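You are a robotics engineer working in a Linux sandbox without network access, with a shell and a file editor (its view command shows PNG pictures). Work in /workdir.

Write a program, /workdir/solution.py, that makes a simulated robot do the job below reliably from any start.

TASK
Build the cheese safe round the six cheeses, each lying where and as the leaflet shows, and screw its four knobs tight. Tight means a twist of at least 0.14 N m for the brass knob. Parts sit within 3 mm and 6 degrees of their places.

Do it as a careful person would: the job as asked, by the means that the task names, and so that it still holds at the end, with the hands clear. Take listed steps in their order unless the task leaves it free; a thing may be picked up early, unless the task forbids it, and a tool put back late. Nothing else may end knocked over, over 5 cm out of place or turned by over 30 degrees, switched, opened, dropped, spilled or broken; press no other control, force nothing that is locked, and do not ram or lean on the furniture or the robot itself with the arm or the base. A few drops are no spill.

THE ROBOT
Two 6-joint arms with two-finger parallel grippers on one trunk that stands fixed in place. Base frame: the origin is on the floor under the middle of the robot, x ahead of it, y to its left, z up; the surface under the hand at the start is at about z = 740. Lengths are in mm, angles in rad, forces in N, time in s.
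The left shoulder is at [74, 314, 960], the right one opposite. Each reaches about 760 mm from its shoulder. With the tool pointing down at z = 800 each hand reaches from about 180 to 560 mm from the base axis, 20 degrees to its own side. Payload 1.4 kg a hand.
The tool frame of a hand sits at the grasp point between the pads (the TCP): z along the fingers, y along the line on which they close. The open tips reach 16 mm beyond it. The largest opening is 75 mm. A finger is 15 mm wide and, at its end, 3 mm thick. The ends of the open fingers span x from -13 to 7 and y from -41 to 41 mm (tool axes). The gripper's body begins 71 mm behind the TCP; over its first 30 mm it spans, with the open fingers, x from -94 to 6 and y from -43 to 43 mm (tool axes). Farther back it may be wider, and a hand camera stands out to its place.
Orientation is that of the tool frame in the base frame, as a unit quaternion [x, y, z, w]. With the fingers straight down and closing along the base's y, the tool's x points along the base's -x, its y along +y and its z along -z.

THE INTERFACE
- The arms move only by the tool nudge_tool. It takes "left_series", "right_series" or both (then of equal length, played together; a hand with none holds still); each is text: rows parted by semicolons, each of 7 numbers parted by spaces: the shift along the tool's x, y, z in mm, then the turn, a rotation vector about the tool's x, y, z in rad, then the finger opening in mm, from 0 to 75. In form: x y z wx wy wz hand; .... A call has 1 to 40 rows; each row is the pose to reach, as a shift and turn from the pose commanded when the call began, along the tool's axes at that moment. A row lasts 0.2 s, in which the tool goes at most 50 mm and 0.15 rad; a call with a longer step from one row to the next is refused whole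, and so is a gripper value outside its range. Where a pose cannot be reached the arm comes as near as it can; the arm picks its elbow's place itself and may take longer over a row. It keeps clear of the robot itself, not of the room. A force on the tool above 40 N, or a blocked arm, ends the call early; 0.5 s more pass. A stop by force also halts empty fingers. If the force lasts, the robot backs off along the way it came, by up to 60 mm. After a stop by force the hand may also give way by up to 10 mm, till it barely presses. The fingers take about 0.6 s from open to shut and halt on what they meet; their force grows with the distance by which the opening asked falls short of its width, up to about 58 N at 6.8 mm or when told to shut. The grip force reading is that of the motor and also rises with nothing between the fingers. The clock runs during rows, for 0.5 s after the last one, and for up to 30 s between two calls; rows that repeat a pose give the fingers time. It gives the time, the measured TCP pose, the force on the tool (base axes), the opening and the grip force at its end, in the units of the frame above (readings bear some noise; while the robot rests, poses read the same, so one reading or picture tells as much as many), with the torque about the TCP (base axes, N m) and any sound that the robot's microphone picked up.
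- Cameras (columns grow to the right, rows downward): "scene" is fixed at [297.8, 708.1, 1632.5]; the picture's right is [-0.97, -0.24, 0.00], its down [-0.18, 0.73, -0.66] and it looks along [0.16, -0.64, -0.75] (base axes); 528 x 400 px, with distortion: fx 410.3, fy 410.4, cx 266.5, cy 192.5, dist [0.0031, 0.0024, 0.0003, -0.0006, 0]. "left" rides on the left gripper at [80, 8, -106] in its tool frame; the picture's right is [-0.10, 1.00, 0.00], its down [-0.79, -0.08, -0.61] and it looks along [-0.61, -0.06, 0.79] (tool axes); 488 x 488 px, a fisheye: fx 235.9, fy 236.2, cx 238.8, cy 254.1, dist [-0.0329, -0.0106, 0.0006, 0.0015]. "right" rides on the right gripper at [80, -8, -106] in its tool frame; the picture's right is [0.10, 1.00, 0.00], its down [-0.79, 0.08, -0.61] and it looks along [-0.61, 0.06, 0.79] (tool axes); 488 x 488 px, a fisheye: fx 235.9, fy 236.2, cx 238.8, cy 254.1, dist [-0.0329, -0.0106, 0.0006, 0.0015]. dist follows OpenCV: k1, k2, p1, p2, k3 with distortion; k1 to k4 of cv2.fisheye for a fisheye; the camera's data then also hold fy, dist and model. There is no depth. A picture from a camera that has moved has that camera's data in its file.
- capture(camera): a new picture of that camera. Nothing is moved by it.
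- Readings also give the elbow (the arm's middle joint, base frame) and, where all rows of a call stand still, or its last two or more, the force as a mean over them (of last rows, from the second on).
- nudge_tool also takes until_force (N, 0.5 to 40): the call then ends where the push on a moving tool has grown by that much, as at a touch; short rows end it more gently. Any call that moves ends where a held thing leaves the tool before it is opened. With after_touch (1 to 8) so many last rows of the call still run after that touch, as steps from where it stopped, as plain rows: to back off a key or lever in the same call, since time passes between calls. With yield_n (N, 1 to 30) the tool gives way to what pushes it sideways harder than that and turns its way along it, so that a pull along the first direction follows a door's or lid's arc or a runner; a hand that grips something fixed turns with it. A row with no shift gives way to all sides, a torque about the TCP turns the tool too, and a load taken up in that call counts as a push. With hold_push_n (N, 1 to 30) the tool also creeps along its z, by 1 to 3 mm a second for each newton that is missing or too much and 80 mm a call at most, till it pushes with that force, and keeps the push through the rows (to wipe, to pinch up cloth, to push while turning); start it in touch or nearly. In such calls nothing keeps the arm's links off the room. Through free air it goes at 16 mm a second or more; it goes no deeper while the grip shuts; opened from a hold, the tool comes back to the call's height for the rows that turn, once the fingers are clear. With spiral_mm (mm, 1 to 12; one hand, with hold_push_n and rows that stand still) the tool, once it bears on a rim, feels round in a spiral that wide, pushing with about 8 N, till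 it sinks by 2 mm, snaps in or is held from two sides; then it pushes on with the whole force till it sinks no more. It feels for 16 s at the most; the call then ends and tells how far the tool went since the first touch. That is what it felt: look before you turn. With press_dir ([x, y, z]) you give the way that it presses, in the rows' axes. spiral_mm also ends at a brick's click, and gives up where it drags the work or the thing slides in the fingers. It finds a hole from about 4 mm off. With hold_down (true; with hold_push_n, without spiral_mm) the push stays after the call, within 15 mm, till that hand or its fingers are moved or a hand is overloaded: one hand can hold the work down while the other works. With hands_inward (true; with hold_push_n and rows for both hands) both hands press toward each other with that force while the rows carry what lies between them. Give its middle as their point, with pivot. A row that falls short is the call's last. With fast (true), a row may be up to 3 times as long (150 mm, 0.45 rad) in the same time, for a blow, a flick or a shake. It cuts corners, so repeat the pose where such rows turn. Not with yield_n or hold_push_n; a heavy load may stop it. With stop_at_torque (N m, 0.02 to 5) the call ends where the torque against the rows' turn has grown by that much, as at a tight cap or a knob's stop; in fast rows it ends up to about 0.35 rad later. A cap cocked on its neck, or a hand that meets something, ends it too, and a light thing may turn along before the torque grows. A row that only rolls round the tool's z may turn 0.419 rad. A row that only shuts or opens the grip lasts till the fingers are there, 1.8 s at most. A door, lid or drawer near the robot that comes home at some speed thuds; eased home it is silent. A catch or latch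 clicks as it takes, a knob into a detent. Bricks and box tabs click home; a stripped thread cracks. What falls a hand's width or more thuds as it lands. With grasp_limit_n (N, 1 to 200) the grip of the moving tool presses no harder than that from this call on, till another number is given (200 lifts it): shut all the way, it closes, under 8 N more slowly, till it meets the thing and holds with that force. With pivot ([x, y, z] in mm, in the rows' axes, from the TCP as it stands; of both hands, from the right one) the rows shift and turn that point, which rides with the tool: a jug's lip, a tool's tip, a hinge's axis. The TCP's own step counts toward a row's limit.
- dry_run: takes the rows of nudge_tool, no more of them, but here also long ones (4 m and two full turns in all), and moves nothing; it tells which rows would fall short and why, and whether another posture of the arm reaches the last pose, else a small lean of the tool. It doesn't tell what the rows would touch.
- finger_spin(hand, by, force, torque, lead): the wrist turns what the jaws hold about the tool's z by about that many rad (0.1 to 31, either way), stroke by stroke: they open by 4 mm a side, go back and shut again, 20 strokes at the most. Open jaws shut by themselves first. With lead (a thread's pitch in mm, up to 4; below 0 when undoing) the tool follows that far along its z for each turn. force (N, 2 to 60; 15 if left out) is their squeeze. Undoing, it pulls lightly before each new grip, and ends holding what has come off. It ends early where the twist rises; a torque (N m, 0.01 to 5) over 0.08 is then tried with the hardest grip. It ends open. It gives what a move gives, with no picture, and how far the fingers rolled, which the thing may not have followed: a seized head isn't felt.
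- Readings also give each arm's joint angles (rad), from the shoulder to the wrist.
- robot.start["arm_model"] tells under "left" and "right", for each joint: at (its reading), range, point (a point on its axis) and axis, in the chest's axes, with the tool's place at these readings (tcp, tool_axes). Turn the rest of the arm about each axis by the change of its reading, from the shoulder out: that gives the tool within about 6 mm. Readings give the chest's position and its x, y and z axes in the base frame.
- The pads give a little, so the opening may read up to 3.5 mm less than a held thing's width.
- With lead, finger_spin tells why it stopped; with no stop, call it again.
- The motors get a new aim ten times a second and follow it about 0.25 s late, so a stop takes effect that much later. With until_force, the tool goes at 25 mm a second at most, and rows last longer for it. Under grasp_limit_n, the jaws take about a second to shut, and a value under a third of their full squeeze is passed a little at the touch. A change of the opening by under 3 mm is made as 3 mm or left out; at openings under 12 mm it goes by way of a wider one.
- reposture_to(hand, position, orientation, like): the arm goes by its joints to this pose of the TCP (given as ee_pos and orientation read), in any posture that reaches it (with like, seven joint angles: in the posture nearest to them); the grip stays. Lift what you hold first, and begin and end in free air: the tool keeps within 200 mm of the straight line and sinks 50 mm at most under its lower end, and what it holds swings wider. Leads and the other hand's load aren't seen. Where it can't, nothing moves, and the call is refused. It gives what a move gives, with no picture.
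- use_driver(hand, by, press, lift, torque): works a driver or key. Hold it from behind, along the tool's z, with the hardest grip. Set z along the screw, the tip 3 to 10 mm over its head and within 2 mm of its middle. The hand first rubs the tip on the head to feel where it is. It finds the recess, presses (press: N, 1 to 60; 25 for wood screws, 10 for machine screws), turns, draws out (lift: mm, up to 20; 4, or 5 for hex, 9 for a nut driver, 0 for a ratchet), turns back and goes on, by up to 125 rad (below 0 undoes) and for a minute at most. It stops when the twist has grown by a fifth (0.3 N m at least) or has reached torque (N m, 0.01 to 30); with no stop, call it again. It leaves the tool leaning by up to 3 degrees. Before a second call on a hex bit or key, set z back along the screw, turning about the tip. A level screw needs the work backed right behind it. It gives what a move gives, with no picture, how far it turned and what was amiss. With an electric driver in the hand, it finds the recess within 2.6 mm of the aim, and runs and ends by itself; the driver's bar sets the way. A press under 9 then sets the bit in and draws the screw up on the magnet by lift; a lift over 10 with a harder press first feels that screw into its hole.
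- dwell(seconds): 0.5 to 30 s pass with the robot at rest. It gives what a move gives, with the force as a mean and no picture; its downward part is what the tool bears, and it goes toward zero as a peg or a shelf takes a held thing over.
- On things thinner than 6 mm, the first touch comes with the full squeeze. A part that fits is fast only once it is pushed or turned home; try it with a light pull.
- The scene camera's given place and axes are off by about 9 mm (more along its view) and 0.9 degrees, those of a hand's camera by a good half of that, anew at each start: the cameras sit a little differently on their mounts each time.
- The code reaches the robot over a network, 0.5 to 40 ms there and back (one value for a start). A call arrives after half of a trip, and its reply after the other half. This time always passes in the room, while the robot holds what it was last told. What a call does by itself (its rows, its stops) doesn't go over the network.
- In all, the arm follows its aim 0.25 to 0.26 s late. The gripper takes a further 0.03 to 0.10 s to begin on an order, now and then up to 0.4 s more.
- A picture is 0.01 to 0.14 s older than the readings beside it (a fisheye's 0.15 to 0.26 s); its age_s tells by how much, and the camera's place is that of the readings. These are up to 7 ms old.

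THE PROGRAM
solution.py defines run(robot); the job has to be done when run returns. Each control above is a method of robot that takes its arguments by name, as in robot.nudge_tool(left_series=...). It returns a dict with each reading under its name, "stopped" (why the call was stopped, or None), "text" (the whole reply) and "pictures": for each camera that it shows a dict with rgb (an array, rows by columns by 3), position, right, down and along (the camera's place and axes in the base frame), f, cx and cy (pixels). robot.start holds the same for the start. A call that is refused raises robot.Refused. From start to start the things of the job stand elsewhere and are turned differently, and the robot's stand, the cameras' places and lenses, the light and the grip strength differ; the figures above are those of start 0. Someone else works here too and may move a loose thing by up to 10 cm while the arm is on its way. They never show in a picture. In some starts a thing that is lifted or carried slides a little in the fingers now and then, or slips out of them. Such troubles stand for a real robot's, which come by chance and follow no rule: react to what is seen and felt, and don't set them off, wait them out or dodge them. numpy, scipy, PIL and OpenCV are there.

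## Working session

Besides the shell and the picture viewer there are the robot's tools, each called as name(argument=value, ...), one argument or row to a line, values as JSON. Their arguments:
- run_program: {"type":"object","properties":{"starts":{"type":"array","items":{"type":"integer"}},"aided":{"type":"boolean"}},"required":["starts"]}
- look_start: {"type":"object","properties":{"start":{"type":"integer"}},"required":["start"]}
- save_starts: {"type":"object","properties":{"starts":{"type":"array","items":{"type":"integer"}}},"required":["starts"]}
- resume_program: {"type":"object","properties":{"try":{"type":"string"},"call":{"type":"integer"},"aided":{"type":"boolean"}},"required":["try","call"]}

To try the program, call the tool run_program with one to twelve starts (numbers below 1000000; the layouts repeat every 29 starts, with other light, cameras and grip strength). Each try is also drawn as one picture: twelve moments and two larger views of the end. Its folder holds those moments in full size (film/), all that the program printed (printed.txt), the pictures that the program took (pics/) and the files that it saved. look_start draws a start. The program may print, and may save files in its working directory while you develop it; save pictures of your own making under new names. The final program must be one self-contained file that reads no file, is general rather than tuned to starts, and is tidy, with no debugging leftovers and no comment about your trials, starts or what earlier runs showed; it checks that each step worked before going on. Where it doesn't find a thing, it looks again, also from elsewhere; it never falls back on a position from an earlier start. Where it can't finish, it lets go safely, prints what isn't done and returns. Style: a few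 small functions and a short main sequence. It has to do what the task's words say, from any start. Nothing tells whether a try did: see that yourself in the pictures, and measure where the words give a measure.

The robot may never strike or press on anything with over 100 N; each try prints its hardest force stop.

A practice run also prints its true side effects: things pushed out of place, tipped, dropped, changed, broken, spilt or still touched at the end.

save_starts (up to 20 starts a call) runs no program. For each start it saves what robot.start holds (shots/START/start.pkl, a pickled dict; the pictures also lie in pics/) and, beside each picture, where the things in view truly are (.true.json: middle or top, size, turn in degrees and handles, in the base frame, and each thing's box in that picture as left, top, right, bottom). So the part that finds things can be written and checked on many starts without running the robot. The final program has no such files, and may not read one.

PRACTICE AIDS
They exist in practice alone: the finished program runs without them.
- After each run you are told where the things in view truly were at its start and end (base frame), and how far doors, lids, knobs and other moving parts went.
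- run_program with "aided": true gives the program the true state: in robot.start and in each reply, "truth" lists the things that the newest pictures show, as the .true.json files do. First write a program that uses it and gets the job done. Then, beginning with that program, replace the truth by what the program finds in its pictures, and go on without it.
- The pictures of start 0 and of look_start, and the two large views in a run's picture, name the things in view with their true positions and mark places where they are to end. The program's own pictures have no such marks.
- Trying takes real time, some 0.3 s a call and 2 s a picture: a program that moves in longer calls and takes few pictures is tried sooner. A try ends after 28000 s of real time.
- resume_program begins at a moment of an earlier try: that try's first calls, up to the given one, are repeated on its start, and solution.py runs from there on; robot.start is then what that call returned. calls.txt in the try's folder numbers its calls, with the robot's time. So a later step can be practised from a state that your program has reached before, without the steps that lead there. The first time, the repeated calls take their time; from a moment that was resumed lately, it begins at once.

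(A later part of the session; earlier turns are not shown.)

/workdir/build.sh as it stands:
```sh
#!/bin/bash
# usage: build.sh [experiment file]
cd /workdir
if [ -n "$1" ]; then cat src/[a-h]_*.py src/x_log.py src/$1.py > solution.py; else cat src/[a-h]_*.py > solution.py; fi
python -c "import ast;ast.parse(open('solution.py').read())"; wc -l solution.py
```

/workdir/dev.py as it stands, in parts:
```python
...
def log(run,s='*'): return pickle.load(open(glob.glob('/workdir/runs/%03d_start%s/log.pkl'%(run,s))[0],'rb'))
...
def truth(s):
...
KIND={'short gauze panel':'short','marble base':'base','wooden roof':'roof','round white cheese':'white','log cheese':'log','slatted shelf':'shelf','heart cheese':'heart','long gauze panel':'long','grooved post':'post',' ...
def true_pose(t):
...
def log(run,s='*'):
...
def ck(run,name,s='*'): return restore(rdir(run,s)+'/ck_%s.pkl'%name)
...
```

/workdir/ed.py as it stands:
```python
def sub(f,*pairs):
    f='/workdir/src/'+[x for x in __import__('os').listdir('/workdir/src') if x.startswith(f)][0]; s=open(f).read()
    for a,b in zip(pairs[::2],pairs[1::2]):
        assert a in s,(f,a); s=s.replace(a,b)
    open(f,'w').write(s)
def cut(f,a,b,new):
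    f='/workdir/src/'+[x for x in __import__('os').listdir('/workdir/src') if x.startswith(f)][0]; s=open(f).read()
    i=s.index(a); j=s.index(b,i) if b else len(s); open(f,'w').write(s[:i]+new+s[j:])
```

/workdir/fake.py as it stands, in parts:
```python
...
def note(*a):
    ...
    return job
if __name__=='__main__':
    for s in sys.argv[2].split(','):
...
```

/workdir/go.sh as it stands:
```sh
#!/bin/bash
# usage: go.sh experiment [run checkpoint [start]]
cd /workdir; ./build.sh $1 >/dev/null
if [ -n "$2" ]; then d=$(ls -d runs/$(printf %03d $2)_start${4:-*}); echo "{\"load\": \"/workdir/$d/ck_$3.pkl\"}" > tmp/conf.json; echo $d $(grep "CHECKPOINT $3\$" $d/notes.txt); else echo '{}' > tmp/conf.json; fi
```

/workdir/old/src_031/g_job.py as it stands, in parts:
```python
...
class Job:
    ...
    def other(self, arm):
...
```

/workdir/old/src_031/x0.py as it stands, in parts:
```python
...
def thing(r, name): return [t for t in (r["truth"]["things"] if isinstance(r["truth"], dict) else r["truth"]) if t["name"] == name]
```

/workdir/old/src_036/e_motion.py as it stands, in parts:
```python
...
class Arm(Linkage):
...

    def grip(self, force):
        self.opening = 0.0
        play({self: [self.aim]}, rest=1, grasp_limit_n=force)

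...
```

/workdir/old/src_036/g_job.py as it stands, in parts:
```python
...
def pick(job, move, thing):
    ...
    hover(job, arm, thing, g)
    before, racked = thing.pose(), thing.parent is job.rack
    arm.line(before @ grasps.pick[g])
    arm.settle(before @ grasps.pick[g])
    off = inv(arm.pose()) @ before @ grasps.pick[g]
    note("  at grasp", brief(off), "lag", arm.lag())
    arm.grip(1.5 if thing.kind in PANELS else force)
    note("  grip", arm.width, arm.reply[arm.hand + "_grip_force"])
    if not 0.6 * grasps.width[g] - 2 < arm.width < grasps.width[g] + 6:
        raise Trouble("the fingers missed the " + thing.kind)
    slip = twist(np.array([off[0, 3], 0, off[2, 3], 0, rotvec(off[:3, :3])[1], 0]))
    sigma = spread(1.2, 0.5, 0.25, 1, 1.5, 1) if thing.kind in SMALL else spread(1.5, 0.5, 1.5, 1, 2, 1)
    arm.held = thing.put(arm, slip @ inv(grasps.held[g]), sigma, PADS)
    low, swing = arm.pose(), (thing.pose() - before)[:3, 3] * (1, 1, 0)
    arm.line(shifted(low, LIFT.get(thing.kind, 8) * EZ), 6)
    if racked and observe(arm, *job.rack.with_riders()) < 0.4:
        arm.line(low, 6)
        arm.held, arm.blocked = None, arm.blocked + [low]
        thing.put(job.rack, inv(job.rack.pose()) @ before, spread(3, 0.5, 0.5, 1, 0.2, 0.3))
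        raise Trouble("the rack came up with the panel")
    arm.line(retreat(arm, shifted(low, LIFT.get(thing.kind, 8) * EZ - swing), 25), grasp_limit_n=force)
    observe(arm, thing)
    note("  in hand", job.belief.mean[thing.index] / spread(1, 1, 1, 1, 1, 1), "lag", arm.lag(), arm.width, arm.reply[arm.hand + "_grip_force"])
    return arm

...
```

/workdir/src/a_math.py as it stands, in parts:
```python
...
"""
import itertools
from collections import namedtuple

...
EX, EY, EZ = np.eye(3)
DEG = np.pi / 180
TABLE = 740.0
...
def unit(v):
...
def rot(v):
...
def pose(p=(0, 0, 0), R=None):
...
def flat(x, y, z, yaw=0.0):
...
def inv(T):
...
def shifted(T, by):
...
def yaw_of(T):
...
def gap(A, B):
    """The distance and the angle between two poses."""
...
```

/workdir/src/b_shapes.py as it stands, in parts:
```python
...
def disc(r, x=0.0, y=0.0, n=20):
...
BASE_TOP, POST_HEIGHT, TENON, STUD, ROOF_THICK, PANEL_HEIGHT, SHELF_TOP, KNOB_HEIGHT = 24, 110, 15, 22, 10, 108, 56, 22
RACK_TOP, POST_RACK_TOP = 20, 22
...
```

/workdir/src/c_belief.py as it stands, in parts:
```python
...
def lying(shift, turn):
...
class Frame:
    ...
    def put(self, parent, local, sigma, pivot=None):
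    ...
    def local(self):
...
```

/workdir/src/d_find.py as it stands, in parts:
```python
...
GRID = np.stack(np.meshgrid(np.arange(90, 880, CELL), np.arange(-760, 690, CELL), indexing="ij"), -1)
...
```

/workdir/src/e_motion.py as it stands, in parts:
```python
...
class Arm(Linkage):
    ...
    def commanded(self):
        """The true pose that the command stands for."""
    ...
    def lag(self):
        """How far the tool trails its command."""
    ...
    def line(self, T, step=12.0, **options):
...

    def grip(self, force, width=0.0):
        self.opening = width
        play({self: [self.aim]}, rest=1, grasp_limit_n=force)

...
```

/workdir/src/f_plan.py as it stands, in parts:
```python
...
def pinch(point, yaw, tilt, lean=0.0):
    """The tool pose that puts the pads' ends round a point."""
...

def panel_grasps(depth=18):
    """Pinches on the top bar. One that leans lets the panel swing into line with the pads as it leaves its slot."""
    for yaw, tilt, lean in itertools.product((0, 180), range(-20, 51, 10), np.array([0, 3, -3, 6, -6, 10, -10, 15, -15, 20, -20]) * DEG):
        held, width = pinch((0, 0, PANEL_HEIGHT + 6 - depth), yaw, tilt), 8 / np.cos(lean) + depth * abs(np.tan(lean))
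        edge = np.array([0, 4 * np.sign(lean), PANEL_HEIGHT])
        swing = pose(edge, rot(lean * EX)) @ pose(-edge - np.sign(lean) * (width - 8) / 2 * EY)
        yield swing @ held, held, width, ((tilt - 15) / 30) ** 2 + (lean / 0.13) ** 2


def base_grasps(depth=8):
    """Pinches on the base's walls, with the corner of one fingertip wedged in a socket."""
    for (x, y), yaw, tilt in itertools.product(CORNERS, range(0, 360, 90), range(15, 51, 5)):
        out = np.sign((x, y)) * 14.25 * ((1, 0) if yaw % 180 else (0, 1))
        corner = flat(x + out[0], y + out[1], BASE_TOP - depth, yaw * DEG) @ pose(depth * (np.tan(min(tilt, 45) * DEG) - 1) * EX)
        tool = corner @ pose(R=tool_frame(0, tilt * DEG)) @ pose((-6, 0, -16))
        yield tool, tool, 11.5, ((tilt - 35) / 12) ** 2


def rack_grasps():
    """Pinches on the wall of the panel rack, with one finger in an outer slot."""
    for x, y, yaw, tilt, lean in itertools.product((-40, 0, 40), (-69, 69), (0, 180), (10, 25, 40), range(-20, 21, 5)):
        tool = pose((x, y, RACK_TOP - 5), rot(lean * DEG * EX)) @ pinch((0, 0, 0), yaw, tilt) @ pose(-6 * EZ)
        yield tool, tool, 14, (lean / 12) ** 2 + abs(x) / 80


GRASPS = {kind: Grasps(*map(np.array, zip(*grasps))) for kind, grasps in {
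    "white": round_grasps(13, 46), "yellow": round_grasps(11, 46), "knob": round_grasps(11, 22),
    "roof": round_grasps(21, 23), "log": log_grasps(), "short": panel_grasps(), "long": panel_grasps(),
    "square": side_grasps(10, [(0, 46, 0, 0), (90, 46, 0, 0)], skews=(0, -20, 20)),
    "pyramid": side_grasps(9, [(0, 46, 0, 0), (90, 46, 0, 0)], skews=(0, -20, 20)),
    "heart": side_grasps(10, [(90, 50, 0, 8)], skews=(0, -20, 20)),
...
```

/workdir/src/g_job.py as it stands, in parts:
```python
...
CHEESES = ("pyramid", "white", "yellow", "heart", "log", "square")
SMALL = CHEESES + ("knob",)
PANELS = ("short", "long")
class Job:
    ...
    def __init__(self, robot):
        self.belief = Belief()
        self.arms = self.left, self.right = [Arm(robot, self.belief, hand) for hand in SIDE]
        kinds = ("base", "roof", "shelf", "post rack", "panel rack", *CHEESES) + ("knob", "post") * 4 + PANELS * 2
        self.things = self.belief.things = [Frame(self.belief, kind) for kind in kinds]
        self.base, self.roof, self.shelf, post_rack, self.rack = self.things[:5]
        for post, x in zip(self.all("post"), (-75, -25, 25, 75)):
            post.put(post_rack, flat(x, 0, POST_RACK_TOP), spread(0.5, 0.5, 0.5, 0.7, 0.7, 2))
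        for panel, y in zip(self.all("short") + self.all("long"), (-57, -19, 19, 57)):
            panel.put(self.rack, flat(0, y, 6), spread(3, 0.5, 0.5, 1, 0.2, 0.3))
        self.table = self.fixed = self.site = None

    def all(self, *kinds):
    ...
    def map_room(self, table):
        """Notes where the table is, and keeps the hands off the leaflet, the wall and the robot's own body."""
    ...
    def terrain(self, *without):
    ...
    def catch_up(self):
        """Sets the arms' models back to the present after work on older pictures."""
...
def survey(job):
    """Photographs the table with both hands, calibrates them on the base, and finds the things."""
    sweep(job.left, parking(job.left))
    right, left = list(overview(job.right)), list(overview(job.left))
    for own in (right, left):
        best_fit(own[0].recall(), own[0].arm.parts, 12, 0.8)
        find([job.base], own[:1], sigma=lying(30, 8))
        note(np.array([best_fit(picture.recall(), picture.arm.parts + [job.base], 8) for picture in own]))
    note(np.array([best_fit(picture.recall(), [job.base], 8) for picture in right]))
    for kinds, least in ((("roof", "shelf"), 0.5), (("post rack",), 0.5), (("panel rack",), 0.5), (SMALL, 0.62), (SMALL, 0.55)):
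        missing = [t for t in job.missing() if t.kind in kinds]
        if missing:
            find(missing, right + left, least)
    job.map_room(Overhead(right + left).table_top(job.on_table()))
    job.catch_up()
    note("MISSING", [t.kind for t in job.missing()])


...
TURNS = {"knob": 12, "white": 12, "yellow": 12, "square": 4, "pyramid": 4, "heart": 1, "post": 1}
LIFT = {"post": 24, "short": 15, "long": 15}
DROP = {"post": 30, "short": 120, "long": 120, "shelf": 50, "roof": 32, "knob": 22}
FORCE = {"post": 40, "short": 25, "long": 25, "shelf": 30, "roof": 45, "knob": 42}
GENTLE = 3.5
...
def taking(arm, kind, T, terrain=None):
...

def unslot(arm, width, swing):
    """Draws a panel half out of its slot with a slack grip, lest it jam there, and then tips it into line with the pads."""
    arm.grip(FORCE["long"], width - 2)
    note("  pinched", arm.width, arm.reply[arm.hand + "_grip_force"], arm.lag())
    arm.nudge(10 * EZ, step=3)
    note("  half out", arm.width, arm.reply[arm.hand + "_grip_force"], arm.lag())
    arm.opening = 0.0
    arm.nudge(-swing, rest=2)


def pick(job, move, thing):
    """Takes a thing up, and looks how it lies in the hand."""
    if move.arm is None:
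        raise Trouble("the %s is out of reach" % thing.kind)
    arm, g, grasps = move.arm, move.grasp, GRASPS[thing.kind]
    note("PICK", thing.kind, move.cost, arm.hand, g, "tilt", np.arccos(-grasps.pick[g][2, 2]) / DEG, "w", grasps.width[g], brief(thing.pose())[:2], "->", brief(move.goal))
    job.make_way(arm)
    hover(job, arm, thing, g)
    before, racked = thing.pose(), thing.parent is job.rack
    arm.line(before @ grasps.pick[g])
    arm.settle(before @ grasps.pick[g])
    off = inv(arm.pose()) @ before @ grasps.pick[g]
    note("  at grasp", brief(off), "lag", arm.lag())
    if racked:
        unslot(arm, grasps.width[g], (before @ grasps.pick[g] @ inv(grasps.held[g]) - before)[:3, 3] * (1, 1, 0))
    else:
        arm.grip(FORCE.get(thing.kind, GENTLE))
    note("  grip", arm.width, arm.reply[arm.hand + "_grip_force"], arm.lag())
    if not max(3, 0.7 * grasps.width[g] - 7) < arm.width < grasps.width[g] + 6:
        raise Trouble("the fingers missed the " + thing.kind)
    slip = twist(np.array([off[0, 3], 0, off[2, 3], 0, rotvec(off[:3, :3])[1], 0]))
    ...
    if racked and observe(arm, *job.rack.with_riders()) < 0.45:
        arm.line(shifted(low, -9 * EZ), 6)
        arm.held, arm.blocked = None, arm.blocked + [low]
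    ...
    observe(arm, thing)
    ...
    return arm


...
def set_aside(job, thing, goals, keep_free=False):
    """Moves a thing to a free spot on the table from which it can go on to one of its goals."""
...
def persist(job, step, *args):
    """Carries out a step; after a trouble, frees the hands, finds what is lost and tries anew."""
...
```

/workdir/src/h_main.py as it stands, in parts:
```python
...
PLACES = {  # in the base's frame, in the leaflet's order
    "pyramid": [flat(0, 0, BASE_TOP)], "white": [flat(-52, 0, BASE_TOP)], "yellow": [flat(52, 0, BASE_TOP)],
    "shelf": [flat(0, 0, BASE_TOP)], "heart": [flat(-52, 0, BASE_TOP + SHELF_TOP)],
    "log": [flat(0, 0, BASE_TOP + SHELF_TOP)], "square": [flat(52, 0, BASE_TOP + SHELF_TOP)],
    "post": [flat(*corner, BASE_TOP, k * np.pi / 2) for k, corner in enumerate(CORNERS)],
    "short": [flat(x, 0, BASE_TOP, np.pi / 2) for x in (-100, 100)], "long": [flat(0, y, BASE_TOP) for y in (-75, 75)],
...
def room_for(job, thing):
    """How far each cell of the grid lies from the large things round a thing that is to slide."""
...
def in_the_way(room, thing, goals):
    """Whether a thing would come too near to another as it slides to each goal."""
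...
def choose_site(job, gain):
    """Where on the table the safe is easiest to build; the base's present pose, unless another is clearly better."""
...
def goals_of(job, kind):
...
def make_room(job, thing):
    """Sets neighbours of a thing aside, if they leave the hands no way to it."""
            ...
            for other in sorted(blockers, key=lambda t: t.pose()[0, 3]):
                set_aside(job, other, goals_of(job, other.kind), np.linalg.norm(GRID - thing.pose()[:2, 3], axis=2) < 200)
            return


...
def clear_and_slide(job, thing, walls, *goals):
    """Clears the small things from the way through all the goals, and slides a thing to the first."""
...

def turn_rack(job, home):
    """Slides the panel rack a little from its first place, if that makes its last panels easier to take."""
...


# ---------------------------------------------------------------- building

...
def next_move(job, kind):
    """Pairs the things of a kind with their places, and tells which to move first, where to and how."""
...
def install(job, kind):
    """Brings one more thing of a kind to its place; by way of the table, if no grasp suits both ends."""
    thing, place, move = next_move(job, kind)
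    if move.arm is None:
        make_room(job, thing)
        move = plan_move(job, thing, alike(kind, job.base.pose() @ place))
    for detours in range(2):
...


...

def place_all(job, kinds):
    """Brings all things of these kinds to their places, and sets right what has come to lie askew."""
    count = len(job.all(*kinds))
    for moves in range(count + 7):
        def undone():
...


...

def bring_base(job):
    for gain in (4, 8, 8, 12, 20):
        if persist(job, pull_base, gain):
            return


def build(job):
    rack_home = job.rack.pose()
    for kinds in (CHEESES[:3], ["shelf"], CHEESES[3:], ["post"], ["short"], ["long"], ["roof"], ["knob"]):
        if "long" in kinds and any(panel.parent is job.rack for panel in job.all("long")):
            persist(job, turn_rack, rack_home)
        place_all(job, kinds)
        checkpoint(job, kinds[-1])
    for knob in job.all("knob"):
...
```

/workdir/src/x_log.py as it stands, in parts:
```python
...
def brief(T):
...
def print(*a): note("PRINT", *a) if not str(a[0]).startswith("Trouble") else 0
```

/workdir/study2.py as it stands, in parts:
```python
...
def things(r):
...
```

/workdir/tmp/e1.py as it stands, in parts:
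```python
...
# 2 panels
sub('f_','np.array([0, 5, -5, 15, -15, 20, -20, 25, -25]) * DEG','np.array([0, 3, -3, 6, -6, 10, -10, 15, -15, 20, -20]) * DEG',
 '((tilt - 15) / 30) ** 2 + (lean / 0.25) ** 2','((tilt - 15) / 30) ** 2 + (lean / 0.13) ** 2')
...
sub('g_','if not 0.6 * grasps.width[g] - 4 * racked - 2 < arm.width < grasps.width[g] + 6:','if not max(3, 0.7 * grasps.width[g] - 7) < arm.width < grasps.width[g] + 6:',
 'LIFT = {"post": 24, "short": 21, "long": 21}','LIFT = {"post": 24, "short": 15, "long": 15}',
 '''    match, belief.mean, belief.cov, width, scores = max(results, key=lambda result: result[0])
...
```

run_program(
  starts=[3,10],
  aided=true,
)

```text
start 3: the program ran to its end; ended at 93 s after 36 calls; force stops 0; side effects: safe panel is still touched; picture: runs/039_start3/film.png
truly, at the start (base frame, mm): marble base middle [638.0, -130.0, 752.0], turned -96.0 degrees; grooved post middle [490.0, 291.0, 820.0], turned 93.0 degrees; grooved post middle [493.0, 241.0, 820.0], turned 93.0 degrees; grooved post middle [496.0, 191.0, 820.0], turned 93.0 degrees; grooved post middle [499.0, 141.0, 820.0], turned 93.0 degrees; short gauze panel middle [604.0, 169.0, 800.0], turned -106.0 degrees; short gauze panel middle [641.0, 158.0, 800.0], turned -106.0 degrees; long gauze panel middle [677.0, 148.0, 800.0], turned -106.0 degrees; long gauze panel middle [714.0, 138.0, 800.0], turned -106.0 degrees; slatted shelf middle [381.0, -524.0, 768.0], turned -94.0 degrees; wooden roof middle [558.0, -453.0, 758.0], turned -89.0 degrees; round white cheese middle [473.0, -145.0, 757.0], turned -133.0 degrees; pyramid cheese middle [415.0, -353.0, 759.0], turned -98.0 degrees; round yellow cheese middle [373.0, -46.0, 753.0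], turned 14.0 degrees; heart cheese middle [344.0, -380.0, 752.0], turned 5.0 degrees; log cheese middle [341.0, 325.0, 754.0], turned -20.0 degrees
truly, at the end (base frame, mm): marble base middle [638.0, -130.0, 752.0], turned -96.0 degrees; grooved post middle [490.0, 291.0, 820.0], turned 93.0 degrees; grooved post middle [493.0, 241.0, 820.0], turned 93.0 degrees; grooved post middle [496.0, 191.0, 820.0], turned 93.0 degrees; grooved post middle [499.0, 141.0, 820.0], turned 93.0 degrees; short gauze panel middle [601.0, 169.0, 800.0], turned -106.0 degrees; short gauze panel middle [641.0, 158.0, 800.0], turned -106.0 degrees; long gauze panel middle [677.0, 148.0, 800.0], turned -106.0 degrees; long gauze panel middle [714.0, 138.0, 800.0], turned -106.0 degrees; slatted shelf middle [381.0, -524.0, 768.0], turned -94.0 degrees; wooden roof middle [558.0, -453.0, 758.0], turned -89.0 degrees; round white cheese middle [473.0, -145.0, 757.0], turned -133.0 degrees; pyramid cheese middle [415.0, -353.0, 759.0], turned -98.0 degrees; round yellow cheese middle [373.0, -46.0, 753.0], turned 14.0 degrees; heart cheese middle [344.0, -380.0, 752.0], turned 5.0 degrees; log cheese middle [341.0, 325.0, 754.0], turned -20.0 degrees

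start 10: the program ran to its end; ended at 92 s after 33 calls; force stops 0; side effects: safe panel is still touched; picture: runs/039_start10/film.png
truly, at the start (base frame, mm): marble base middle [678.0, -27.0, 752.0], turned 82.0 degrees; grooved post middle [441.0, 386.0, 820.0], turned 78.0 degrees; grooved post middle [430.0, 337.0, 820.0], turned 78.0 degrees; grooved post middle [420.0, 288.0, 820.0], turned 78.0 degrees; grooved post middle [410.0, 239.0, 820.0], turned 78.0 degrees; short gauze panel middle [516.0, 241.0, 800.0], turned -91.0 degrees; short gauze panel middle [554.0, 241.0, 800.0], turned -91.0 degrees; long gauze panel middle [592.0, 240.0, 800.0], turned -91.0 degrees; long gauze panel middle [630.0, 240.0, 800.0], turned -91.0 degrees; slatted shelf middle [370.0, -295.0, 768.0], turned -88.0 degrees; wooden roof middle [555.0, -361.0, 758.0], turned -96.0 degrees; round white cheese middle [721.0, 181.0, 757.0], turned -145.0 degrees; pyramid cheese middle [512.0, 48.0, 759.0], turned -173.0 degrees; round yellow cheese middle [479.0, -149.0, 753.0], turned -31.0 degrees; heart cheese middle [354.0, -39.0, 752.0], turned 140.0 degrees; log cheese middle [501.0, -74.0, 754.0], turned -68.0 degrees
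truly, at the end (base frame, mm): marble base middle [678.0, -27.0, 752.0], turned 82.0 degrees; grooved post middle [441.0, 386.0, 820.0], turned 78.0 degrees; grooved post middle [430.0, 337.0, 820.0], turned 78.0 degrees; grooved post middle [420.0, 288.0, 820.0], turned 78.0 degrees; grooved post middle [410.0, 239.0, 820.0], turned 78.0 degrees; short gauze panel middle [512.0, 241.0, 800.0], turned -91.0 degrees; short gauze panel middle [554.0, 241.0, 800.0], turned -91.0 degrees; long gauze panel middle [592.0, 240.0, 800.0], turned -91.0 degrees; long gauze panel middle [630.0, 239.0, 800.0], turned -91.0 degrees; slatted shelf middle [370.0, -295.0, 768.0], turned -88.0 degrees; wooden roof middle [555.0, -361.0, 758.0], turned -96.0 degrees; round white cheese middle [721.0, 181.0, 757.0], turned -145.0 degrees; pyramid cheese middle [512.0, 48.0, 759.0], turned -173.0 degrees; round yellow cheese middle [479.0, -149.0, 753.0], turned -31.0 degrees; heart cheese middle [354.0, -39.0, 752.0], turned 140.0 degrees; log cheese middle [501.0, -74.0, 754.0], turned -68.0 degrees
```

```bash
cd /workdir; for s in 3 10; do echo == $s; grep -E "PICK|pinched|half|grip|RACK M|in hand|TROUB|Troub|Error|!!|MISS" runs/039_start$s/notes.txt | cut -c1-130 | head -28; done
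```

```text
== 3
[  27    50] MISSING []
[  27    50] PICK short 14.68 left 139 tilt 24.81 w 13.11 [596.3 171.4] -> [447.  -4. 740.   0.   0.  90.]
[  34    91]   pinched 11.5 5.2 [ 2.54 -0.64  0.5 ]
[  35    92] !! stopped in row 3 (left hand): the held thing left the tool; the commanded pose is now the measured one []
    raise Trouble(stopped)
<run_path>.Trouble: stopped in row 3 (left hand): the held thing left the tool; the commanded pose is now the measured one
== 10
[  27    51] MISSING []
[  27    51] PICK short 58.53 left 51 tilt 24.81 w 13.11 [510.  241.5] -> [321. 101. 740.  -0.  -0. -90.]
[  32    91] !! stopped in row 2 (left hand): the held thing left the tool; the commanded pose is now the measured one []
    arm.grip(FORCE["long"], width - 2)
  File "solution.py", line 976, in grip
    raise Trouble(stopped)
<run_path>.Trouble: stopped in row 2 (left hand): the held thing left the tool; the commanded pose is now the measured one
```

```bash
cd /workdir && export OMP_NUM_THREADS=1 && python - <<'EOF'
from ed import *
sub('a_','import itertools\n','import contextlib\nimport itertools\n')
cut('g_','def unslot(','def pick(','''def unslot(arm, width, swing):
    """Wedges a racked panel between leaning fingers and lifts it half out before they shut, lest it jam in its slot."""
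    start, way = arm.commanded(), unit(swing)
    arm.line(shifted(start, -11 * way))
    with contextlib.suppress(Trouble):
        arm.grip(FORCE["long"], width - 2.8)
    note("  pinched", arm.width, arm.reply[arm.hand + "_grip_force"], arm.lag())
    arm.line(shifted(start, 4 * way), 4)
    note("  pinched", arm.width, arm.reply[arm.hand + "_grip_force"], arm.lag())
    arm.line(shifted(start, 7 * way + 10 * EZ), 3)
    note("  half out", arm.width, arm.reply[arm.hand + "_grip_force"], arm.lag())
    arm.opening = 0.0
    arm.line(shifted(start, 10 * EZ - swing), 20, rest=2)


''')
sub('g_','''    if racked:
        unslot(''','''    if racked and grasps.width[g] > 10:
        unslot(''','"short": 15, "long": 15}','"short": 21, "long": 21}')
sub('f_','[0, 3, -3, 6, -6, 10, -10, 15, -15, 20, -20]','[0, 5, -5, 15, -15, 20, -20, 25, -25]','(lean / 0.13) ** 2','(lean / 0.16) ** 2')
EOF
./go.sh x3
```

```text
(no output)
```

run_program(
  starts=[3,10],
  aided=true,
)

```text
start 3: the program ran to its end; ended at 105 s after 42 calls; force stops 0; side effects: safe panel is still touched; picture: runs/040_start3/film.png
truly, at the start (base frame, mm): marble base middle [638.0, -130.0, 752.0], turned -96.0 degrees; grooved post middle [490.0, 291.0, 820.0], turned 93.0 degrees; grooved post middle [493.0, 241.0, 820.0], turned 93.0 degrees; grooved post middle [496.0, 191.0, 820.0], turned 93.0 degrees; grooved post middle [499.0, 141.0, 820.0], turned 93.0 degrees; short gauze panel middle [604.0, 169.0, 800.0], turned -106.0 degrees; short gauze panel middle [641.0, 158.0, 800.0], turned -106.0 degrees; long gauze panel middle [677.0, 148.0, 800.0], turned -106.0 degrees; long gauze panel middle [714.0, 138.0, 800.0], turned -106.0 degrees; slatted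 shelf middle [381.0, -524.0, 768.0], turned -94.0 degrees; wooden roof middle [558.0, -453.0, 758.0], turned -89.0 degrees; round white cheese middle [473.0, -145.0, 757.0], turned -133.0 degrees; pyramid cheese middle [415.0, -353.0, 759.0], turned -98.0 degrees; round yellow cheese middle [373.0, -46.0, 753.0], turned 14.0 degrees; heart cheese middle [344.0, -380.0, 752.0], turned 5.0 degrees; log cheese middle [341.0, 325.0, 754.0], turned -20.0 degrees
truly, at the end (base frame, mm): marble base middle [638.0, -130.0, 752.0], turned -96.0 degrees; grooved post middle [490.0, 291.0, 820.0], turned 93.0 degrees; grooved post middle [493.0, 241.0, 820.0], turned 93.0 degrees; grooved post middle [496.0, 191.0, 820.0], turned 93.0 degrees; grooved post middle [499.0, 141.0, 820.0], turned 93.0 degrees; short gauze panel middle [577.0, 175.0, 804.0], turned -108.0 degrees; short gauze panel middle [617.0, 163.0, 800.0], turned -108.0 degrees; long gauze panel middle [653.0, 151.0, 800.0], turned -108.0 degrees; long gauze panel middle [689.0, 140.0, 800.0], turned -108.0 degrees; slatted shelf middle [381.0, -524.0, 768.0], turned -94.0 degrees; wooden roof middle [558.0, -453.0, 758.0], turned -89.0 degrees; round white cheese middle [473.0, -145.0, 757.0], turned -133.0 degrees; pyramid cheese middle [415.0, -353.0, 759.0], turned -98.0 degrees; round yellow cheese middle [373.0, -46.0, 753.0], turned 14.0 degrees; heart cheese middle [344.0, -380.0, 752.0], turned 5.0 degrees; log cheese middle [341.0, 325.0, 754.0], turned -20.0 degrees

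start 10: the program ran to its end; ended at 102 s after 40 calls; force stops 0; side effects: none; picture: runs/040_start10/film.png
truly, at the start (base frame, mm): marble base middle [678.0, -27.0, 752.0], turned 82.0 degrees; grooved post middle [441.0, 386.0, 820.0], turned 78.0 degrees; grooved post middle [430.0, 337.0, 820.0], turned 78.0 degrees; grooved post middle [420.0, 288.0, 820.0], turned 78.0 degrees; grooved post middle [410.0, 239.0, 820.0], turned 78.0 degrees; short gauze panel middle [516.0, 241.0, 800.0], turned -91.0 degrees; short gauze panel middle [554.0, 241.0, 800.0], turned -91.0 degrees; long gauze panel middle [592.0, 240.0, 800.0], turned -91.0 degrees; long gauze panel middle [630.0, 240.0, 800.0], turned -91.0 degrees; slatted shelf middle [370.0, -295.0, 768.0], turned -88.0 degrees; wooden roof middle [555.0, -361.0, 758.0], turned -96.0 degrees; round white cheese middle [721.0, 181.0, 757.0], turned -145.0 degrees; pyramid cheese middle [512.0, 48.0, 759.0], turned -173.0 degrees; round yellow cheese middle [479.0, -149.0, 753.0], turned -31.0 degrees; heart cheese middle [354.0, -39.0, 752.0], turned 140.0 degrees; log cheese middle [501.0, -74.0, 754.0], turned -68.0 degrees
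truly, at the end (base frame, mm): marble base middle [678.0, -27.0, 752.0], turned 82.0 degrees; grooved post middle [441.0, 386.0, 820.0], turned 78.0 degrees; grooved post middle [430.0, 337.0, 820.0], turned 78.0 degrees; grooved post middle [420.0, 288.0, 820.0], turned 78.0 degrees; grooved post middle [410.0, 239.0, 820.0], turned 78.0 degrees; short gauze panel middle [488.0, 246.0, 800.0], turned -91.0 degrees; short gauze panel middle [526.0, 242.0, 800.0], turned -91.0 degrees; long gauze panel middle [564.0, 242.0, 800.0], turned -91.0 degrees; long gauze panel middle [602.0, 241.0, 800.0], turned -91.0 degrees; slatted shelf middle [370.0, -295.0, 768.0], turned -88.0 degrees; wooden roof middle [555.0, -361.0, 758.0], turned -96.0 degrees; round white cheese middle [721.0, 181.0, 757.0], turned -145.0 degrees; pyramid cheese middle [512.0, 48.0, 759.0], turned -173.0 degrees; round yellow cheese middle [479.0, -149.0, 753.0], turned -31.0 degrees; heart cheese middle [354.0, -39.0, 752.0], turned 140.0 degrees; log cheese middle [501.0, -74.0, 754.0], turned -68.0 degrees
```

```bash
cd /workdir; for s in 3 10; do echo == $s; grep -E "PICK|pinched|half|grip|RACK M|in hand|TROUB|Troub|Error|!!|MISS" runs/040_start$s/notes.txt | cut -c1-130 | head -32; done
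```

```text
== 3
[  27    49] MISSING []
[  27    49] PICK short 11.84 left 111 tilt 24.81 w 13.11 [593.7 170.6] -> [447.  -4. 740.   0.   0.  90.]
[  34    91] !! stopped in row 2 (left hand): the held thing left the tool; the commanded pose is now the measured one []
[  35    92]   pinched 9.4 17.9 [ 1.89 -0.01  0.03]
[  36    94]   pinched 11.9 8.2 [10.39 -1.43 -0.37]
[  37    96]   half out 11.2 5.2 [ 7.75 -1.6   2.53]
[  38    97]   grip 7.4 27.2 [1.53 0.18 2.78]
    raise Trouble("the rack came up with the panel")
<run_path>.Trouble: the rack came up with the panel
== 10
[  27    51] MISSING []
[  27    51] PICK short 57.15 left 39 tilt 24.81 w 13.11 [509.3 241.6] -> [321. 101. 740.  -0.  -0. -90.]
[  35    95]   pinched 10.7 5.9 [-1.42  0.06 -1.04]
[  36    96]   pinched 11.2 8.7 [ 6.87 -1.12 -0.48]
[  37    98]   half out 10.6 5.4 [ 9.92 -1.98  3.7 ]
[  38   100]   grip 7.3 35.7 [ 4.84 -0.94  3.5 ]
[  39   101] !! stopped in row 5 (left hand): the held thing left the tool; the commanded pose is now the measured one []
    raise Trouble(stopped)
<run_path>.Trouble: stopped in row 5 (left hand): the held thing left the tool; the commanded pose is now the measured one
```

```bash
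cd /workdir && export OMP_NUM_THREADS=1 && sed -n '/PICK/,/Traceback/p' runs/040_start3/notes.txt | cut -c1-200; ls runs/040_start3/snaps runs/040_start3/film; python - <<'EOF'
from dev import *
L=log(40,3)
for r in L[30:42]:
    t=[x for x in r.get('truth',[]) if 'short' in x['name']] if isinstance(r.get('truth'),list) else r.get('truth')
    print(r['n'],r['call'],r.get('left_ee_pos'),r.get('left_wrist_force'),str(t)[:330])
EOF
```

```text
[  27    49] PICK short 11.84 left 111 tilt 24.81 w 13.11 [593.7 170.6] -> [447.  -4. 740.   0.   0.  90.]
[  29    84]   see left 0.75: short 0.77/138 panel rack 0.61/139 long 0.84/97 short 0.83/97 long 0.83/96 finger+ 0.90/63 finger- 0.88/63 
[  29    84]   moved [-0.7  2.7 -0.1  0.1  0.  -0.4]
[  32    88]   at grasp [ 0.3 -0.3 -0.5 -0.1 -0.2 -0.1] lag [ 0.56 -0.46  0.81]
[  34    91] !! stopped in row 2 (left hand): the held thing left the tool; the commanded pose is now the measured one []
[  35    92]   aim anew left [ 0.3  1.8 -0.6 -0.3  0.   0.2] chest axes: [[1.0, 0.0, 0.0], [0.0, 1.0, 0.0], [0.0, 0.0, 1.0]]
[  35    92]   pinched 9.4 17.9 [ 1.89 -0.01  0.03]
[  36    94]   pinched 11.9 8.2 [10.39 -1.43 -0.37]
[  37    96]   half out 11.2 5.2 [ 7.75 -1.6   2.53]
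[  38    97]   grip 7.4 27.2 [1.53 0.18 2.78]
[  41   100]   see left 0.32: panel rack 0.43/181 long 0.29/92 short 0.25/93 long 0.23/96 finger+ 0.83/55 finger- 0.77/49 
[  42   105] Traceback (most recent call last):
runs/040_start3/film:
00_0s.png
01_7s.png
02_14s.png
03_20s.png
04_29s.png
05_36s.png
06_45s.png
07_84s.png
08_89s.png
09_96s.png
10_105s.png
11_105s.png

runs/040_start3/snaps:
0029.pkl
0041.pkl
31 nudge_tool [603.8, 167.0, 849.9] [2.3, -0.7, 0.0] [{'name': 'short gauze panel', 'centre': [604.0, 169.0, 800.0], 'size': [134.0, 8.0, 108.0], 'yaw': -106.0, 'tilt': 0, 'foot_top_z': [746.0, 854.0]}, {'name': 'short gauze panel', 'centre': [641.0, 158.0, 800.0], 'size': [134.0, 8.0, 108.0], 'yaw': -106.0, 'tilt': 0, 'foot_top_z': [746.0, 854.0]}]
32 nudge_tool [604.2, 166.5, 851.4] [2.9, -0.2, -0.3] [{'name': 'short gauze panel', 'centre': [604.0, 169.0, 800.0], 'size': [134.0, 8.0, 108.0], 'yaw': -106.0, 'tilt': 0, 'foot_top_z': [746.0, 854.0]}, {'name': 'short gauze panel', 'centre': [641.0, 158.0, 800.0], 'size': [134.0, 8.0, 108.0], 'yaw': -106.0, 'tilt': 0, 'foot_top_z': [746.0, 854.0]}]
33 nudge_tool [592.5, 169.3, 850.6] [0.9, -0.2, 0.6] [{'name': 'short gauze panel', 'centre': [600.0, 170.0, 800.0], 'size': [134.0, 8.0, 108.0], 'yaw': -106.0, 'tilt': 5, 'foot_top_z': [746.0, 854.0]}, {'name': 'short gauze panel', 'centre': [641.0, 158.0, 800.0], 'size': [134.0, 8.0, 108.0], 'yaw': -106.0, 'tilt': 0, 'foot_top_z': [746.0, 854.0]}]
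34 nudge_tool [587.4, 170.5, 853.3] [0.4, 0.0, 1.1] [{'name': 'short gauze panel', 'centre': [591.0, 172.0, 800.0], 'size': [134.0, 8.0, 108.0], 'yaw': -105.0, 'tilt': 5, 'foot_top_z': [746.0, 854.0]}, {'name': 'short gauze panel', 'centre': [632.0, 161.0, 800.0], 'size': [134.0, 8.0, 108.0], 'yaw': -105.0, 'tilt': 1, 'foot_top_z': [746.0, 854.0]}]
35 reposture_to [585.5, 170.5, 853.2] [-0.8, 1.0, 0.2] [{'name': 'short gauze panel', 'centre': [590.0, 172.0, 800.0], 'size': [134.0, 8.0, 108.0], 'yaw': -105.0, 'tilt': 6, 'foot_top_z': [746.0, 855.0]}, {'name': 'short gauze panel', 'centre': [630.0, 161.0, 801.0], 'size': [134.0, 8.0, 108.0], 'yaw': -105.0, 'tilt': 2, 'foot_top_z': [747.0, 855.0]}]
36 nudge_tool [598.0, 166.5, 852.0] [-5.2, 1.4, 4.2] [{'name': 'short gauze panel', 'centre': [596.0, 171.0, 800.0], 'size': [134.0, 8.0, 108.0], 'yaw': -105.0, 'tilt': 2, 'foot_top_z': [746.0, 854.0]}, {'name': 'short gauze panel', 'centre': [631.0, 161.0, 800.0], 'size': [134.0, 8.0, 108.0], 'yaw': -105.0, 'tilt': 0, 'foot_top_z': [746.0, 854.0]}]
37 nudge_tool [603.4, 166.0, 859.1] [-3.5, 0.8, -1.2] [{'name': 'short gauze panel', 'centre': [603.0, 169.0, 805.0], 'size': [134.0, 8.0, 108.0], 'yaw': -105.0, 'tilt': 1, 'foot_top_z': [750.0, 859.0]}, {'name': 'short gauze panel', 'centre': [641.0, 159.0, 800.0], 'size': [134.0, 8.0, 108.0], 'yaw': -105.0, 'tilt': 0, 'foot_top_z': [746.0, 854.0]}]
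38 nudge_tool [578.2, 173.0, 858.7] [3.0, -1.0, 2.0] [{'name': 'short gauze panel', 'centre': [588.0, 173.0, 805.0], 'size': [134.0, 8.0, 108.0], 'yaw': -106.0, 'tilt': 13, 'foot_top_z': [751.0, 858.0]}, {'name': 'short gauze panel', 'centre': [626.0, 162.0, 805.0], 'size': [134.0, 8.0, 108.0], 'yaw': -107.0, 'tilt': 11, 'foot_top_z': [751.0, 859.0]}]
39 nudge_tool [569.5, 175.2, 873.2] [-0.8, 0.3, -3.9] [{'name': 'short gauze panel', 'centre': [577.0, 177.0, 818.0], 'size': [134.0, 8.0, 108.0], 'yaw': -107.0, 'tilt': 11, 'foot_top_z': [764.0, 873.0]}, {'name': 'short gauze panel', 'centre': [617.0, 169.0, 811.0], 'size': [134.0, 8.0, 108.0], 'yaw': -108.0, 'tilt': 9, 'foot_top_z': [752.0, 870.0]}]
40 nudge_tool [565.1, 174.1, 896.0] [0.2, 0.1, -3.5] [{'name': 'short gauze panel', 'centre': [573.0, 178.0, 841.0], 'size': [134.0, 8.0, 108.0], 'yaw': -107.0, 'tilt': 10, 'foot_top_z': [786.0, 896.0]}, {'name': 'short gauze panel', 'centre': [615.0, 174.0, 823.0], 'size': [134.0, 8.0, 108.0], 'yaw': -108.0, 'tilt': 14, 'foot_top_z': [756.0, 890.0]}]
41 capture None None [{'name': 'short gauze panel', 'centre': [573.0, 178.0, 841.0], 'size': [134.0, 8.0, 108.0], 'yaw': -107.0, 'tilt': 10, 'foot_top_z': [786.0, 896.0]}, {'name': 'short gauze panel', 'centre': [615.0, 174.0, 823.0], 'size': [134.0, 8.0, 108.0], 'yaw': -108.0, 'tilt': 14, 'foot_top_z': [756.0, 890.0]}]
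42 nudge_tool [571.4, 174.6, 855.4] [-3.0, 1.5, 12.0] [{'name': 'short gauze panel', 'centre': [577.0, 175.0, 804.0], 'size': [134.0, 8.0, 108.0], 'yaw': -108.0, 'tilt': 8, 'foot_top_z': [750.0, 858.0]}, {'name': 'short gauze panel', 'centre': [617.0, 163.0, 800.0], 'size': [134.0, 8.0, 108.0], 'yaw': -108.0, 'tilt': 5, 'foot_top_z': [746.0, 854.0]}]
```

```bash
cd /workdir && export OMP_NUM_THREADS=1 && python - <<'EOF'
from ed import *
sub('a_','import contextlib\n','')
cut('g_','def unslot(','def pick(','')
cut('g_','    if racked and grasps.width[g] > 10:','    note("  grip"','    arm.grip(FORCE.get(thing.kind, GENTLE))\n')
sub('g_','max(3, 0.7 * grasps.width[g] - 7)','0.6 * grasps.width[g] - 2','arm.line(shifted(low, -9 * EZ), 6)','arm.line(low, 6)',
 'self.table = self.fixed = self.site = None','self.table = self.fixed = self.site = self.rack_home = None',
 '    job.catch_up()\n    note("MISSING"','    job.catch_up()\n    note("MISSING"')
sub('e_','''    def grip(self, force, width=0.0):
        self.opening = width
''','''    def grip(self, force):
        self.opening = 0.0
''')
cut('f_','def panel_grasps(','def base_grasps(','''def panel_grasps():
    """Pinches on the top bar. They lean no more than a panel can in the rack without jamming."""
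    for yaw, tilt, lean, x in itertools.product((0, 180), range(-20, 61, 10), (0, -2.5, 2.5), (0, -25, 25)):
        point = (x, 0, PANEL_HEIGHT - 12)
        yield (pose(point, rot(lean * DEG * EX)) @ pinch((0, 0, 0), yaw, tilt), pinch(point, yaw, tilt), 8,
               ((tilt - 15) / 30) ** 2 + abs(lean) / 4 + abs(x) / 12)


''')
cut('f_','def rack_grasps(','GRASPS = ','''def rack_grasps():
    """Pinches on the wall of the panel rack, with one finger in an outer slot; a short panel leaves its ends free."""
    for x, y, yaw, tilt, lean in itertools.product((-78, -40, 0, 40, 78), (-69, 69), (0, 180), (10, 25, 42), range(-20, 21, 5)):
        tool = pose((x, y, RACK_TOP - 5), rot(lean * DEG * EX)) @ pinch((0, 0, 0), yaw, tilt) @ pose(-6 * EZ)
        yield tool, tool, 14, (lean / 12) ** 2 + (x / 50) ** 2


''')
cut('h_','def turn_rack(','# ---------------------------------------------------------------- building','''def turn_rack(job, wanted=None):
    """Slides the rack if that makes a panel easier to take; with none wanted, it has to end near its first place."""
    rack, arm, start, home = job.rack, job.left, job.rack.pose(), job.rack_home
    shifts = np.vstack([(0, 0), *(disc(far, n=12) for far in (18, 36, 58, 80))])
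    poses = np.array([start] + [shifted(home @ flat(0, 0, 0, turn * DEG), (x, y, 0)) for x, y in shifts for turn in range(-60, 61, 10)])
    cost = np.array([(4 if wanted else 50) * (max(gap(home, T) / np.r_[42, 25 * DEG]) > 1)
                     + np.dot(gap(start, T), (0.02, 2)) for T in poses])
    for panel in job.all(*PANELS):
        if panel.parent is rack:
            cost += np.minimum(taking(arm, panel.kind, poses @ panel.local()).min(1), 50 if panel is wanted else 10)
    holds = taking(arm, rack.kind, start, job.terrain(rack, *job.all(*SMALL))) + taking(arm, rack.kind, poses)
    cost[1:] += 3 + 0.3 * holds.min(1)[1:] + 100 * in_the_way(room_for(job, rack), rack, poses[1:])
    k = cost.argmin()
    note("RACK", cost[0], cost.min(), brief(inv(home) @ poses[k])[[0, 1, 5]], holds[k].min(), GRASPS[rack.kind].pick[holds[k].argmin(), 0, 3])
    if k:
        clear_and_slide(job, rack, {arm: holds[k].argmin()}, poses[k])
    return k > 0


''')
sub('h_','''    thing, place, move = next_move(job, kind)
    if move.arm is None:
        make_room(job, thing)
''','''    thing, place, move = next_move(job, kind)
    if (thing.parent is job.rack and turn_rack(job, thing)) or move.arm is None:
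        make_room(job, thing)
''','''                set_aside(job, other, goals_of(job, other.kind), np''','''                if other.parent is job.rack:
                    turn_rack(job, other)
                set_aside(job, other, goals_of(job, other.kind), np''',
'''    rack_home = job.rack.pose()
''','','''        if "long" in kinds and any(panel.parent is job.rack for panel in job.all("long")):
            persist(job, turn_rack, rack_home)
        place_all(job, kinds)
''','''        place_all(job, kinds)
        if "long" in kinds and persist(job, turn_rack):
            persist(job, turn_rack)
''','''def bring_base(job):
''','''def bring_base(job):
    job.rack_home = persist(job, lambda job: job.rack.pose())
''')
EOF
cat > fake2.py <<'EOF'
"""Dry run of the panels alone on true layouts"""
from fake import *
import fake
def truthjob(s):
    job=ck(36,'survey',0); T=truth(s); used=set()
    for a in job.arms: a.robot=R
    for t in T:
        k=KIND[t['name']]
        if k in('post','short','long'): continue
        job.all(k)[0].put(None,shifted(true_pose(t),(-7,0,0)),lying(1,1))
    for rack,ns in ((job.things[3],('post',)),(job.rack,('short','long'))):
        P=[true_pose(t) for t in T if KIND[t['name']] in ns]; c=np.mean(P,0)[:2,3]; yaw=yaw_of(P[0])
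        if len(ns)>1 and (P[-1]-P[0])[:2,3]@(-np.sin(yaw),np.cos(yaw))<0: yaw+=np.pi
        rack.put(None,flat(c[0]-7,c[1],TABLE,yaw),lying(1,1))
    for k in job.all('knob'): job.things.remove(k)
    x,y=np.moveaxis(GRID,2,0); job.map_room((x>270)&(x<850)&(np.abs(y+50)<600))
    return job
if __name__=='__main__':
  for s in (range(int(sys.argv[1][1:]),29,2) if sys.argv[1][0]=='h' else map(int,sys.argv[1].split(','))):
    job=truthjob(s); LOG.clear(); t=time.time()
    for k in job.all(*CHEESES,'shelf'): job.things.remove(k)
    job.site=dev.choose_site(job,4); job.base.put(None,job.site,lying(1,1)); job.rack_home=job.rack.pose()
    for p,T in zip(job.all('post'),PLACES['post']): p.put(job.base,T,lying(1,1))
    try:
        dev.place_all(job,['short']); dev.place_all(job,['long']); dev.turn_rack(job); res='ok'
    except Hopeless as e: res='FAILED'
    out=[]
    for l in LOG:
        w=l.split()
        if w[0]=='PICK': out.append(w[1][0]+w[2])
        elif w[0]=='RACK' and w[1]!=w[2]: out.append('R'+' '.join(w[3:]))
        elif w[0].lower()=='trouble' and l not in out: out.append(l)
    print(s,res,'%d s'%(time.time()-t),' | '.join(out)[:330],'END',np.round(gap(job.rack.pose(),job.rack_home)/np.r_[1,DEG]),flush=True)
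EOF
(python fake2.py h0 > tmp/f0.txt 2>&1 &  python fake2.py h1 > tmp/f1.txt 2>&1; wait); sort -n tmp/f0.txt tmp/f1.txt
```

```text
0 ok 31 s R[ 0. 36.8 50. ] 8.3 -88.7 | s2.4 | s4.3 | l3.4 | l3.8 | R[ 0. 36.8 20. ] 1.1 -10.7 END [37. 20.]
1 ok 21 s R[-37.2 -72.9 40. ] 9.2 -88.7 | s4.5 | s1.9 | l2.2 | l2.9 | R[-16.7 -32.8 20. ] 0.8 -10.7 END [37. 20.]
2 ok 18 s s4.7 | s2.0 | l2.3 | l3.8 END [0. 0.]
3 FAILED 49 s TROUBLE the short is out of reach END [0. 0.]
4 ok 24 s s1.9 | s7.3 | l3.4 | l2.3 END [0. 0.]
5 ok 41 s s3.1 | R[-16.1 -33.1 -20. ] 2.5 2.8 | s3.7 | l2.7 | l4.5 END [37. 20.]
6 FAILED 49 s TROUBLE the short is out of reach END [0. 0.]
7 ok 34 s R[-23.9 -78.3 40. ] 7.8 -88.7 | s2.1 | s4.5 | l2.3 | l2.8 | R[-10.8 -35.2 20. ] 0.8 -10.7 END [37. 20.]
8 ok 20 s s3.5 | R[ 4.1 -17.9 20. ] 1.9 -2.8 | s1.9 | l2.0 | l3.2 END [18. 20.]
9 ok 21 s R[-68.6 -44.6 40. ] 8.7 -88.7 | s2.5 | s5.6 | s1.5 | l3.4 | l7.1 | l2.8 | R[-30.9 -20.1 20. ] 0.8 -10.7 END [37. 20.]
10 ok 27 s R[36.8 0.6 20. ] 8.1 -88.7 | s2.4 | s2.0 | l2.8 | l8.8 | l2.0 END [37. 20.]
11 ok 28 s s2.5 | R[ 8.6 -16.3 20. ] 2.5 -2.8 | s1.8 | l2.0 | l2.4 END [18. 20.]
12 ok 33 s R[ -1.3 -36.8 20. ] 7.5 -88.7 | s2.0 | s2.8 | l4.2 | l7.3 | l1.7 END [37. 20.]
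13 ok 26 s s2.1 | R[ -7.2 -16.9 20. ] 2.4 -6.8 | s5.3 | l2.3 | l2.9 END [18. 20.]
14 ok 31 s s4.0 | s2.0 | l4.4 | l2.7 END [0. 0.]
15 ok 21 s s2.0 | s7.1 | l3.1 | l4.1 END [0. 0.]
16 ok 32 s s1.8 | s4.2 | l2.2 | l3.1 END [0. 0.]
17 ok 18 s R[ 0.6 -18.4 20. ] 10.1 -88.7 | s2.5 | s1.8 | l2.0 | l2.7 END [18. 20.]
18 ok 35 s R[-69.4 -43.4 50. ] 12.0 -88.7 | s5.5 | s1.6 | s2.6 | l3.1 | l3.6 | R[-31.2 -19.5 20. ] 1.0 -10.7 END [37. 20.]
19 ok 25 s R[ 1.9 -18.3 20. ] 7.8 -88.7 | s7.9 | s1.9 | l2.0 | l4.0 END [18. 20.]
20 ok 32 s R[-15.6 -33.4 20. ] 7.2 -88.7 | s2.2 | s3.5 | l3.3 | l7.7 | l2.0 END [37. 20.]
21 ok 29 s R[ 1.4 -81.8 -50. ] 19.0 88.7 | s7.3 | s2.1 | l2.3 | l4.1 | R[ 0.6 -36.8 -20. ] 0.8 10.7 END [37. 20.]
22 ok 24 s R[ -5.1 -36.5 20. ] 7.4 -88.7 | s1.8 | s3.7 | l2.2 | l7.6 | l4.2 END [37. 20.]
23 ok 30 s R[ -2.6 -36.7 20. ] 7.9 -88.7 | s2.3 | s6.0 | s1.6 | l3.8 | l9.2 | l2.5 END [37. 20.]
24 FAILED 51 s R[ 13.2 -12.8 20. ] 7.5 -88.7 | TROUBLE no free path for the left arm | R[ 13.2 -12.8 20. ] 7.5 -88.7 | R[ 13.2 -12.8 20. ] 7.5 -88.7 | R[ 13.2 -12.8 20. ] 7.5 -88.7 | R[ 13.2 -12.8 20. ] 7.5 -88.7 | R[ 13.2 -12.8 20. ] 7.5 -88.7 END [0. 0.]
25 ok 18 s s2.7 | R[-15.6 -33.4 -20. ] 2.0 2.8 | s5.6 | s1.6 | l2.2 | l4.1 END [37. 20.]
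26 ok 28 s R[ 0. 0. -20.] 7.7 88.7 | s4.1 | s1.9 | l2.6 | l3.2 END [ 0. 20.]
27 ok 22 s R[ -1.9 -36.8 20. ] 7.2 -88.7 | s2.3 | s6.3 | s2.7 | l2.5 | l5.3 END [37. 20.]
28 ok 37 s R[-20.6 -30.5 -20. ] 7.7 88.7 | s2.3 | s3.0 | l3.7 | l5.0 END [37. 20.]
```

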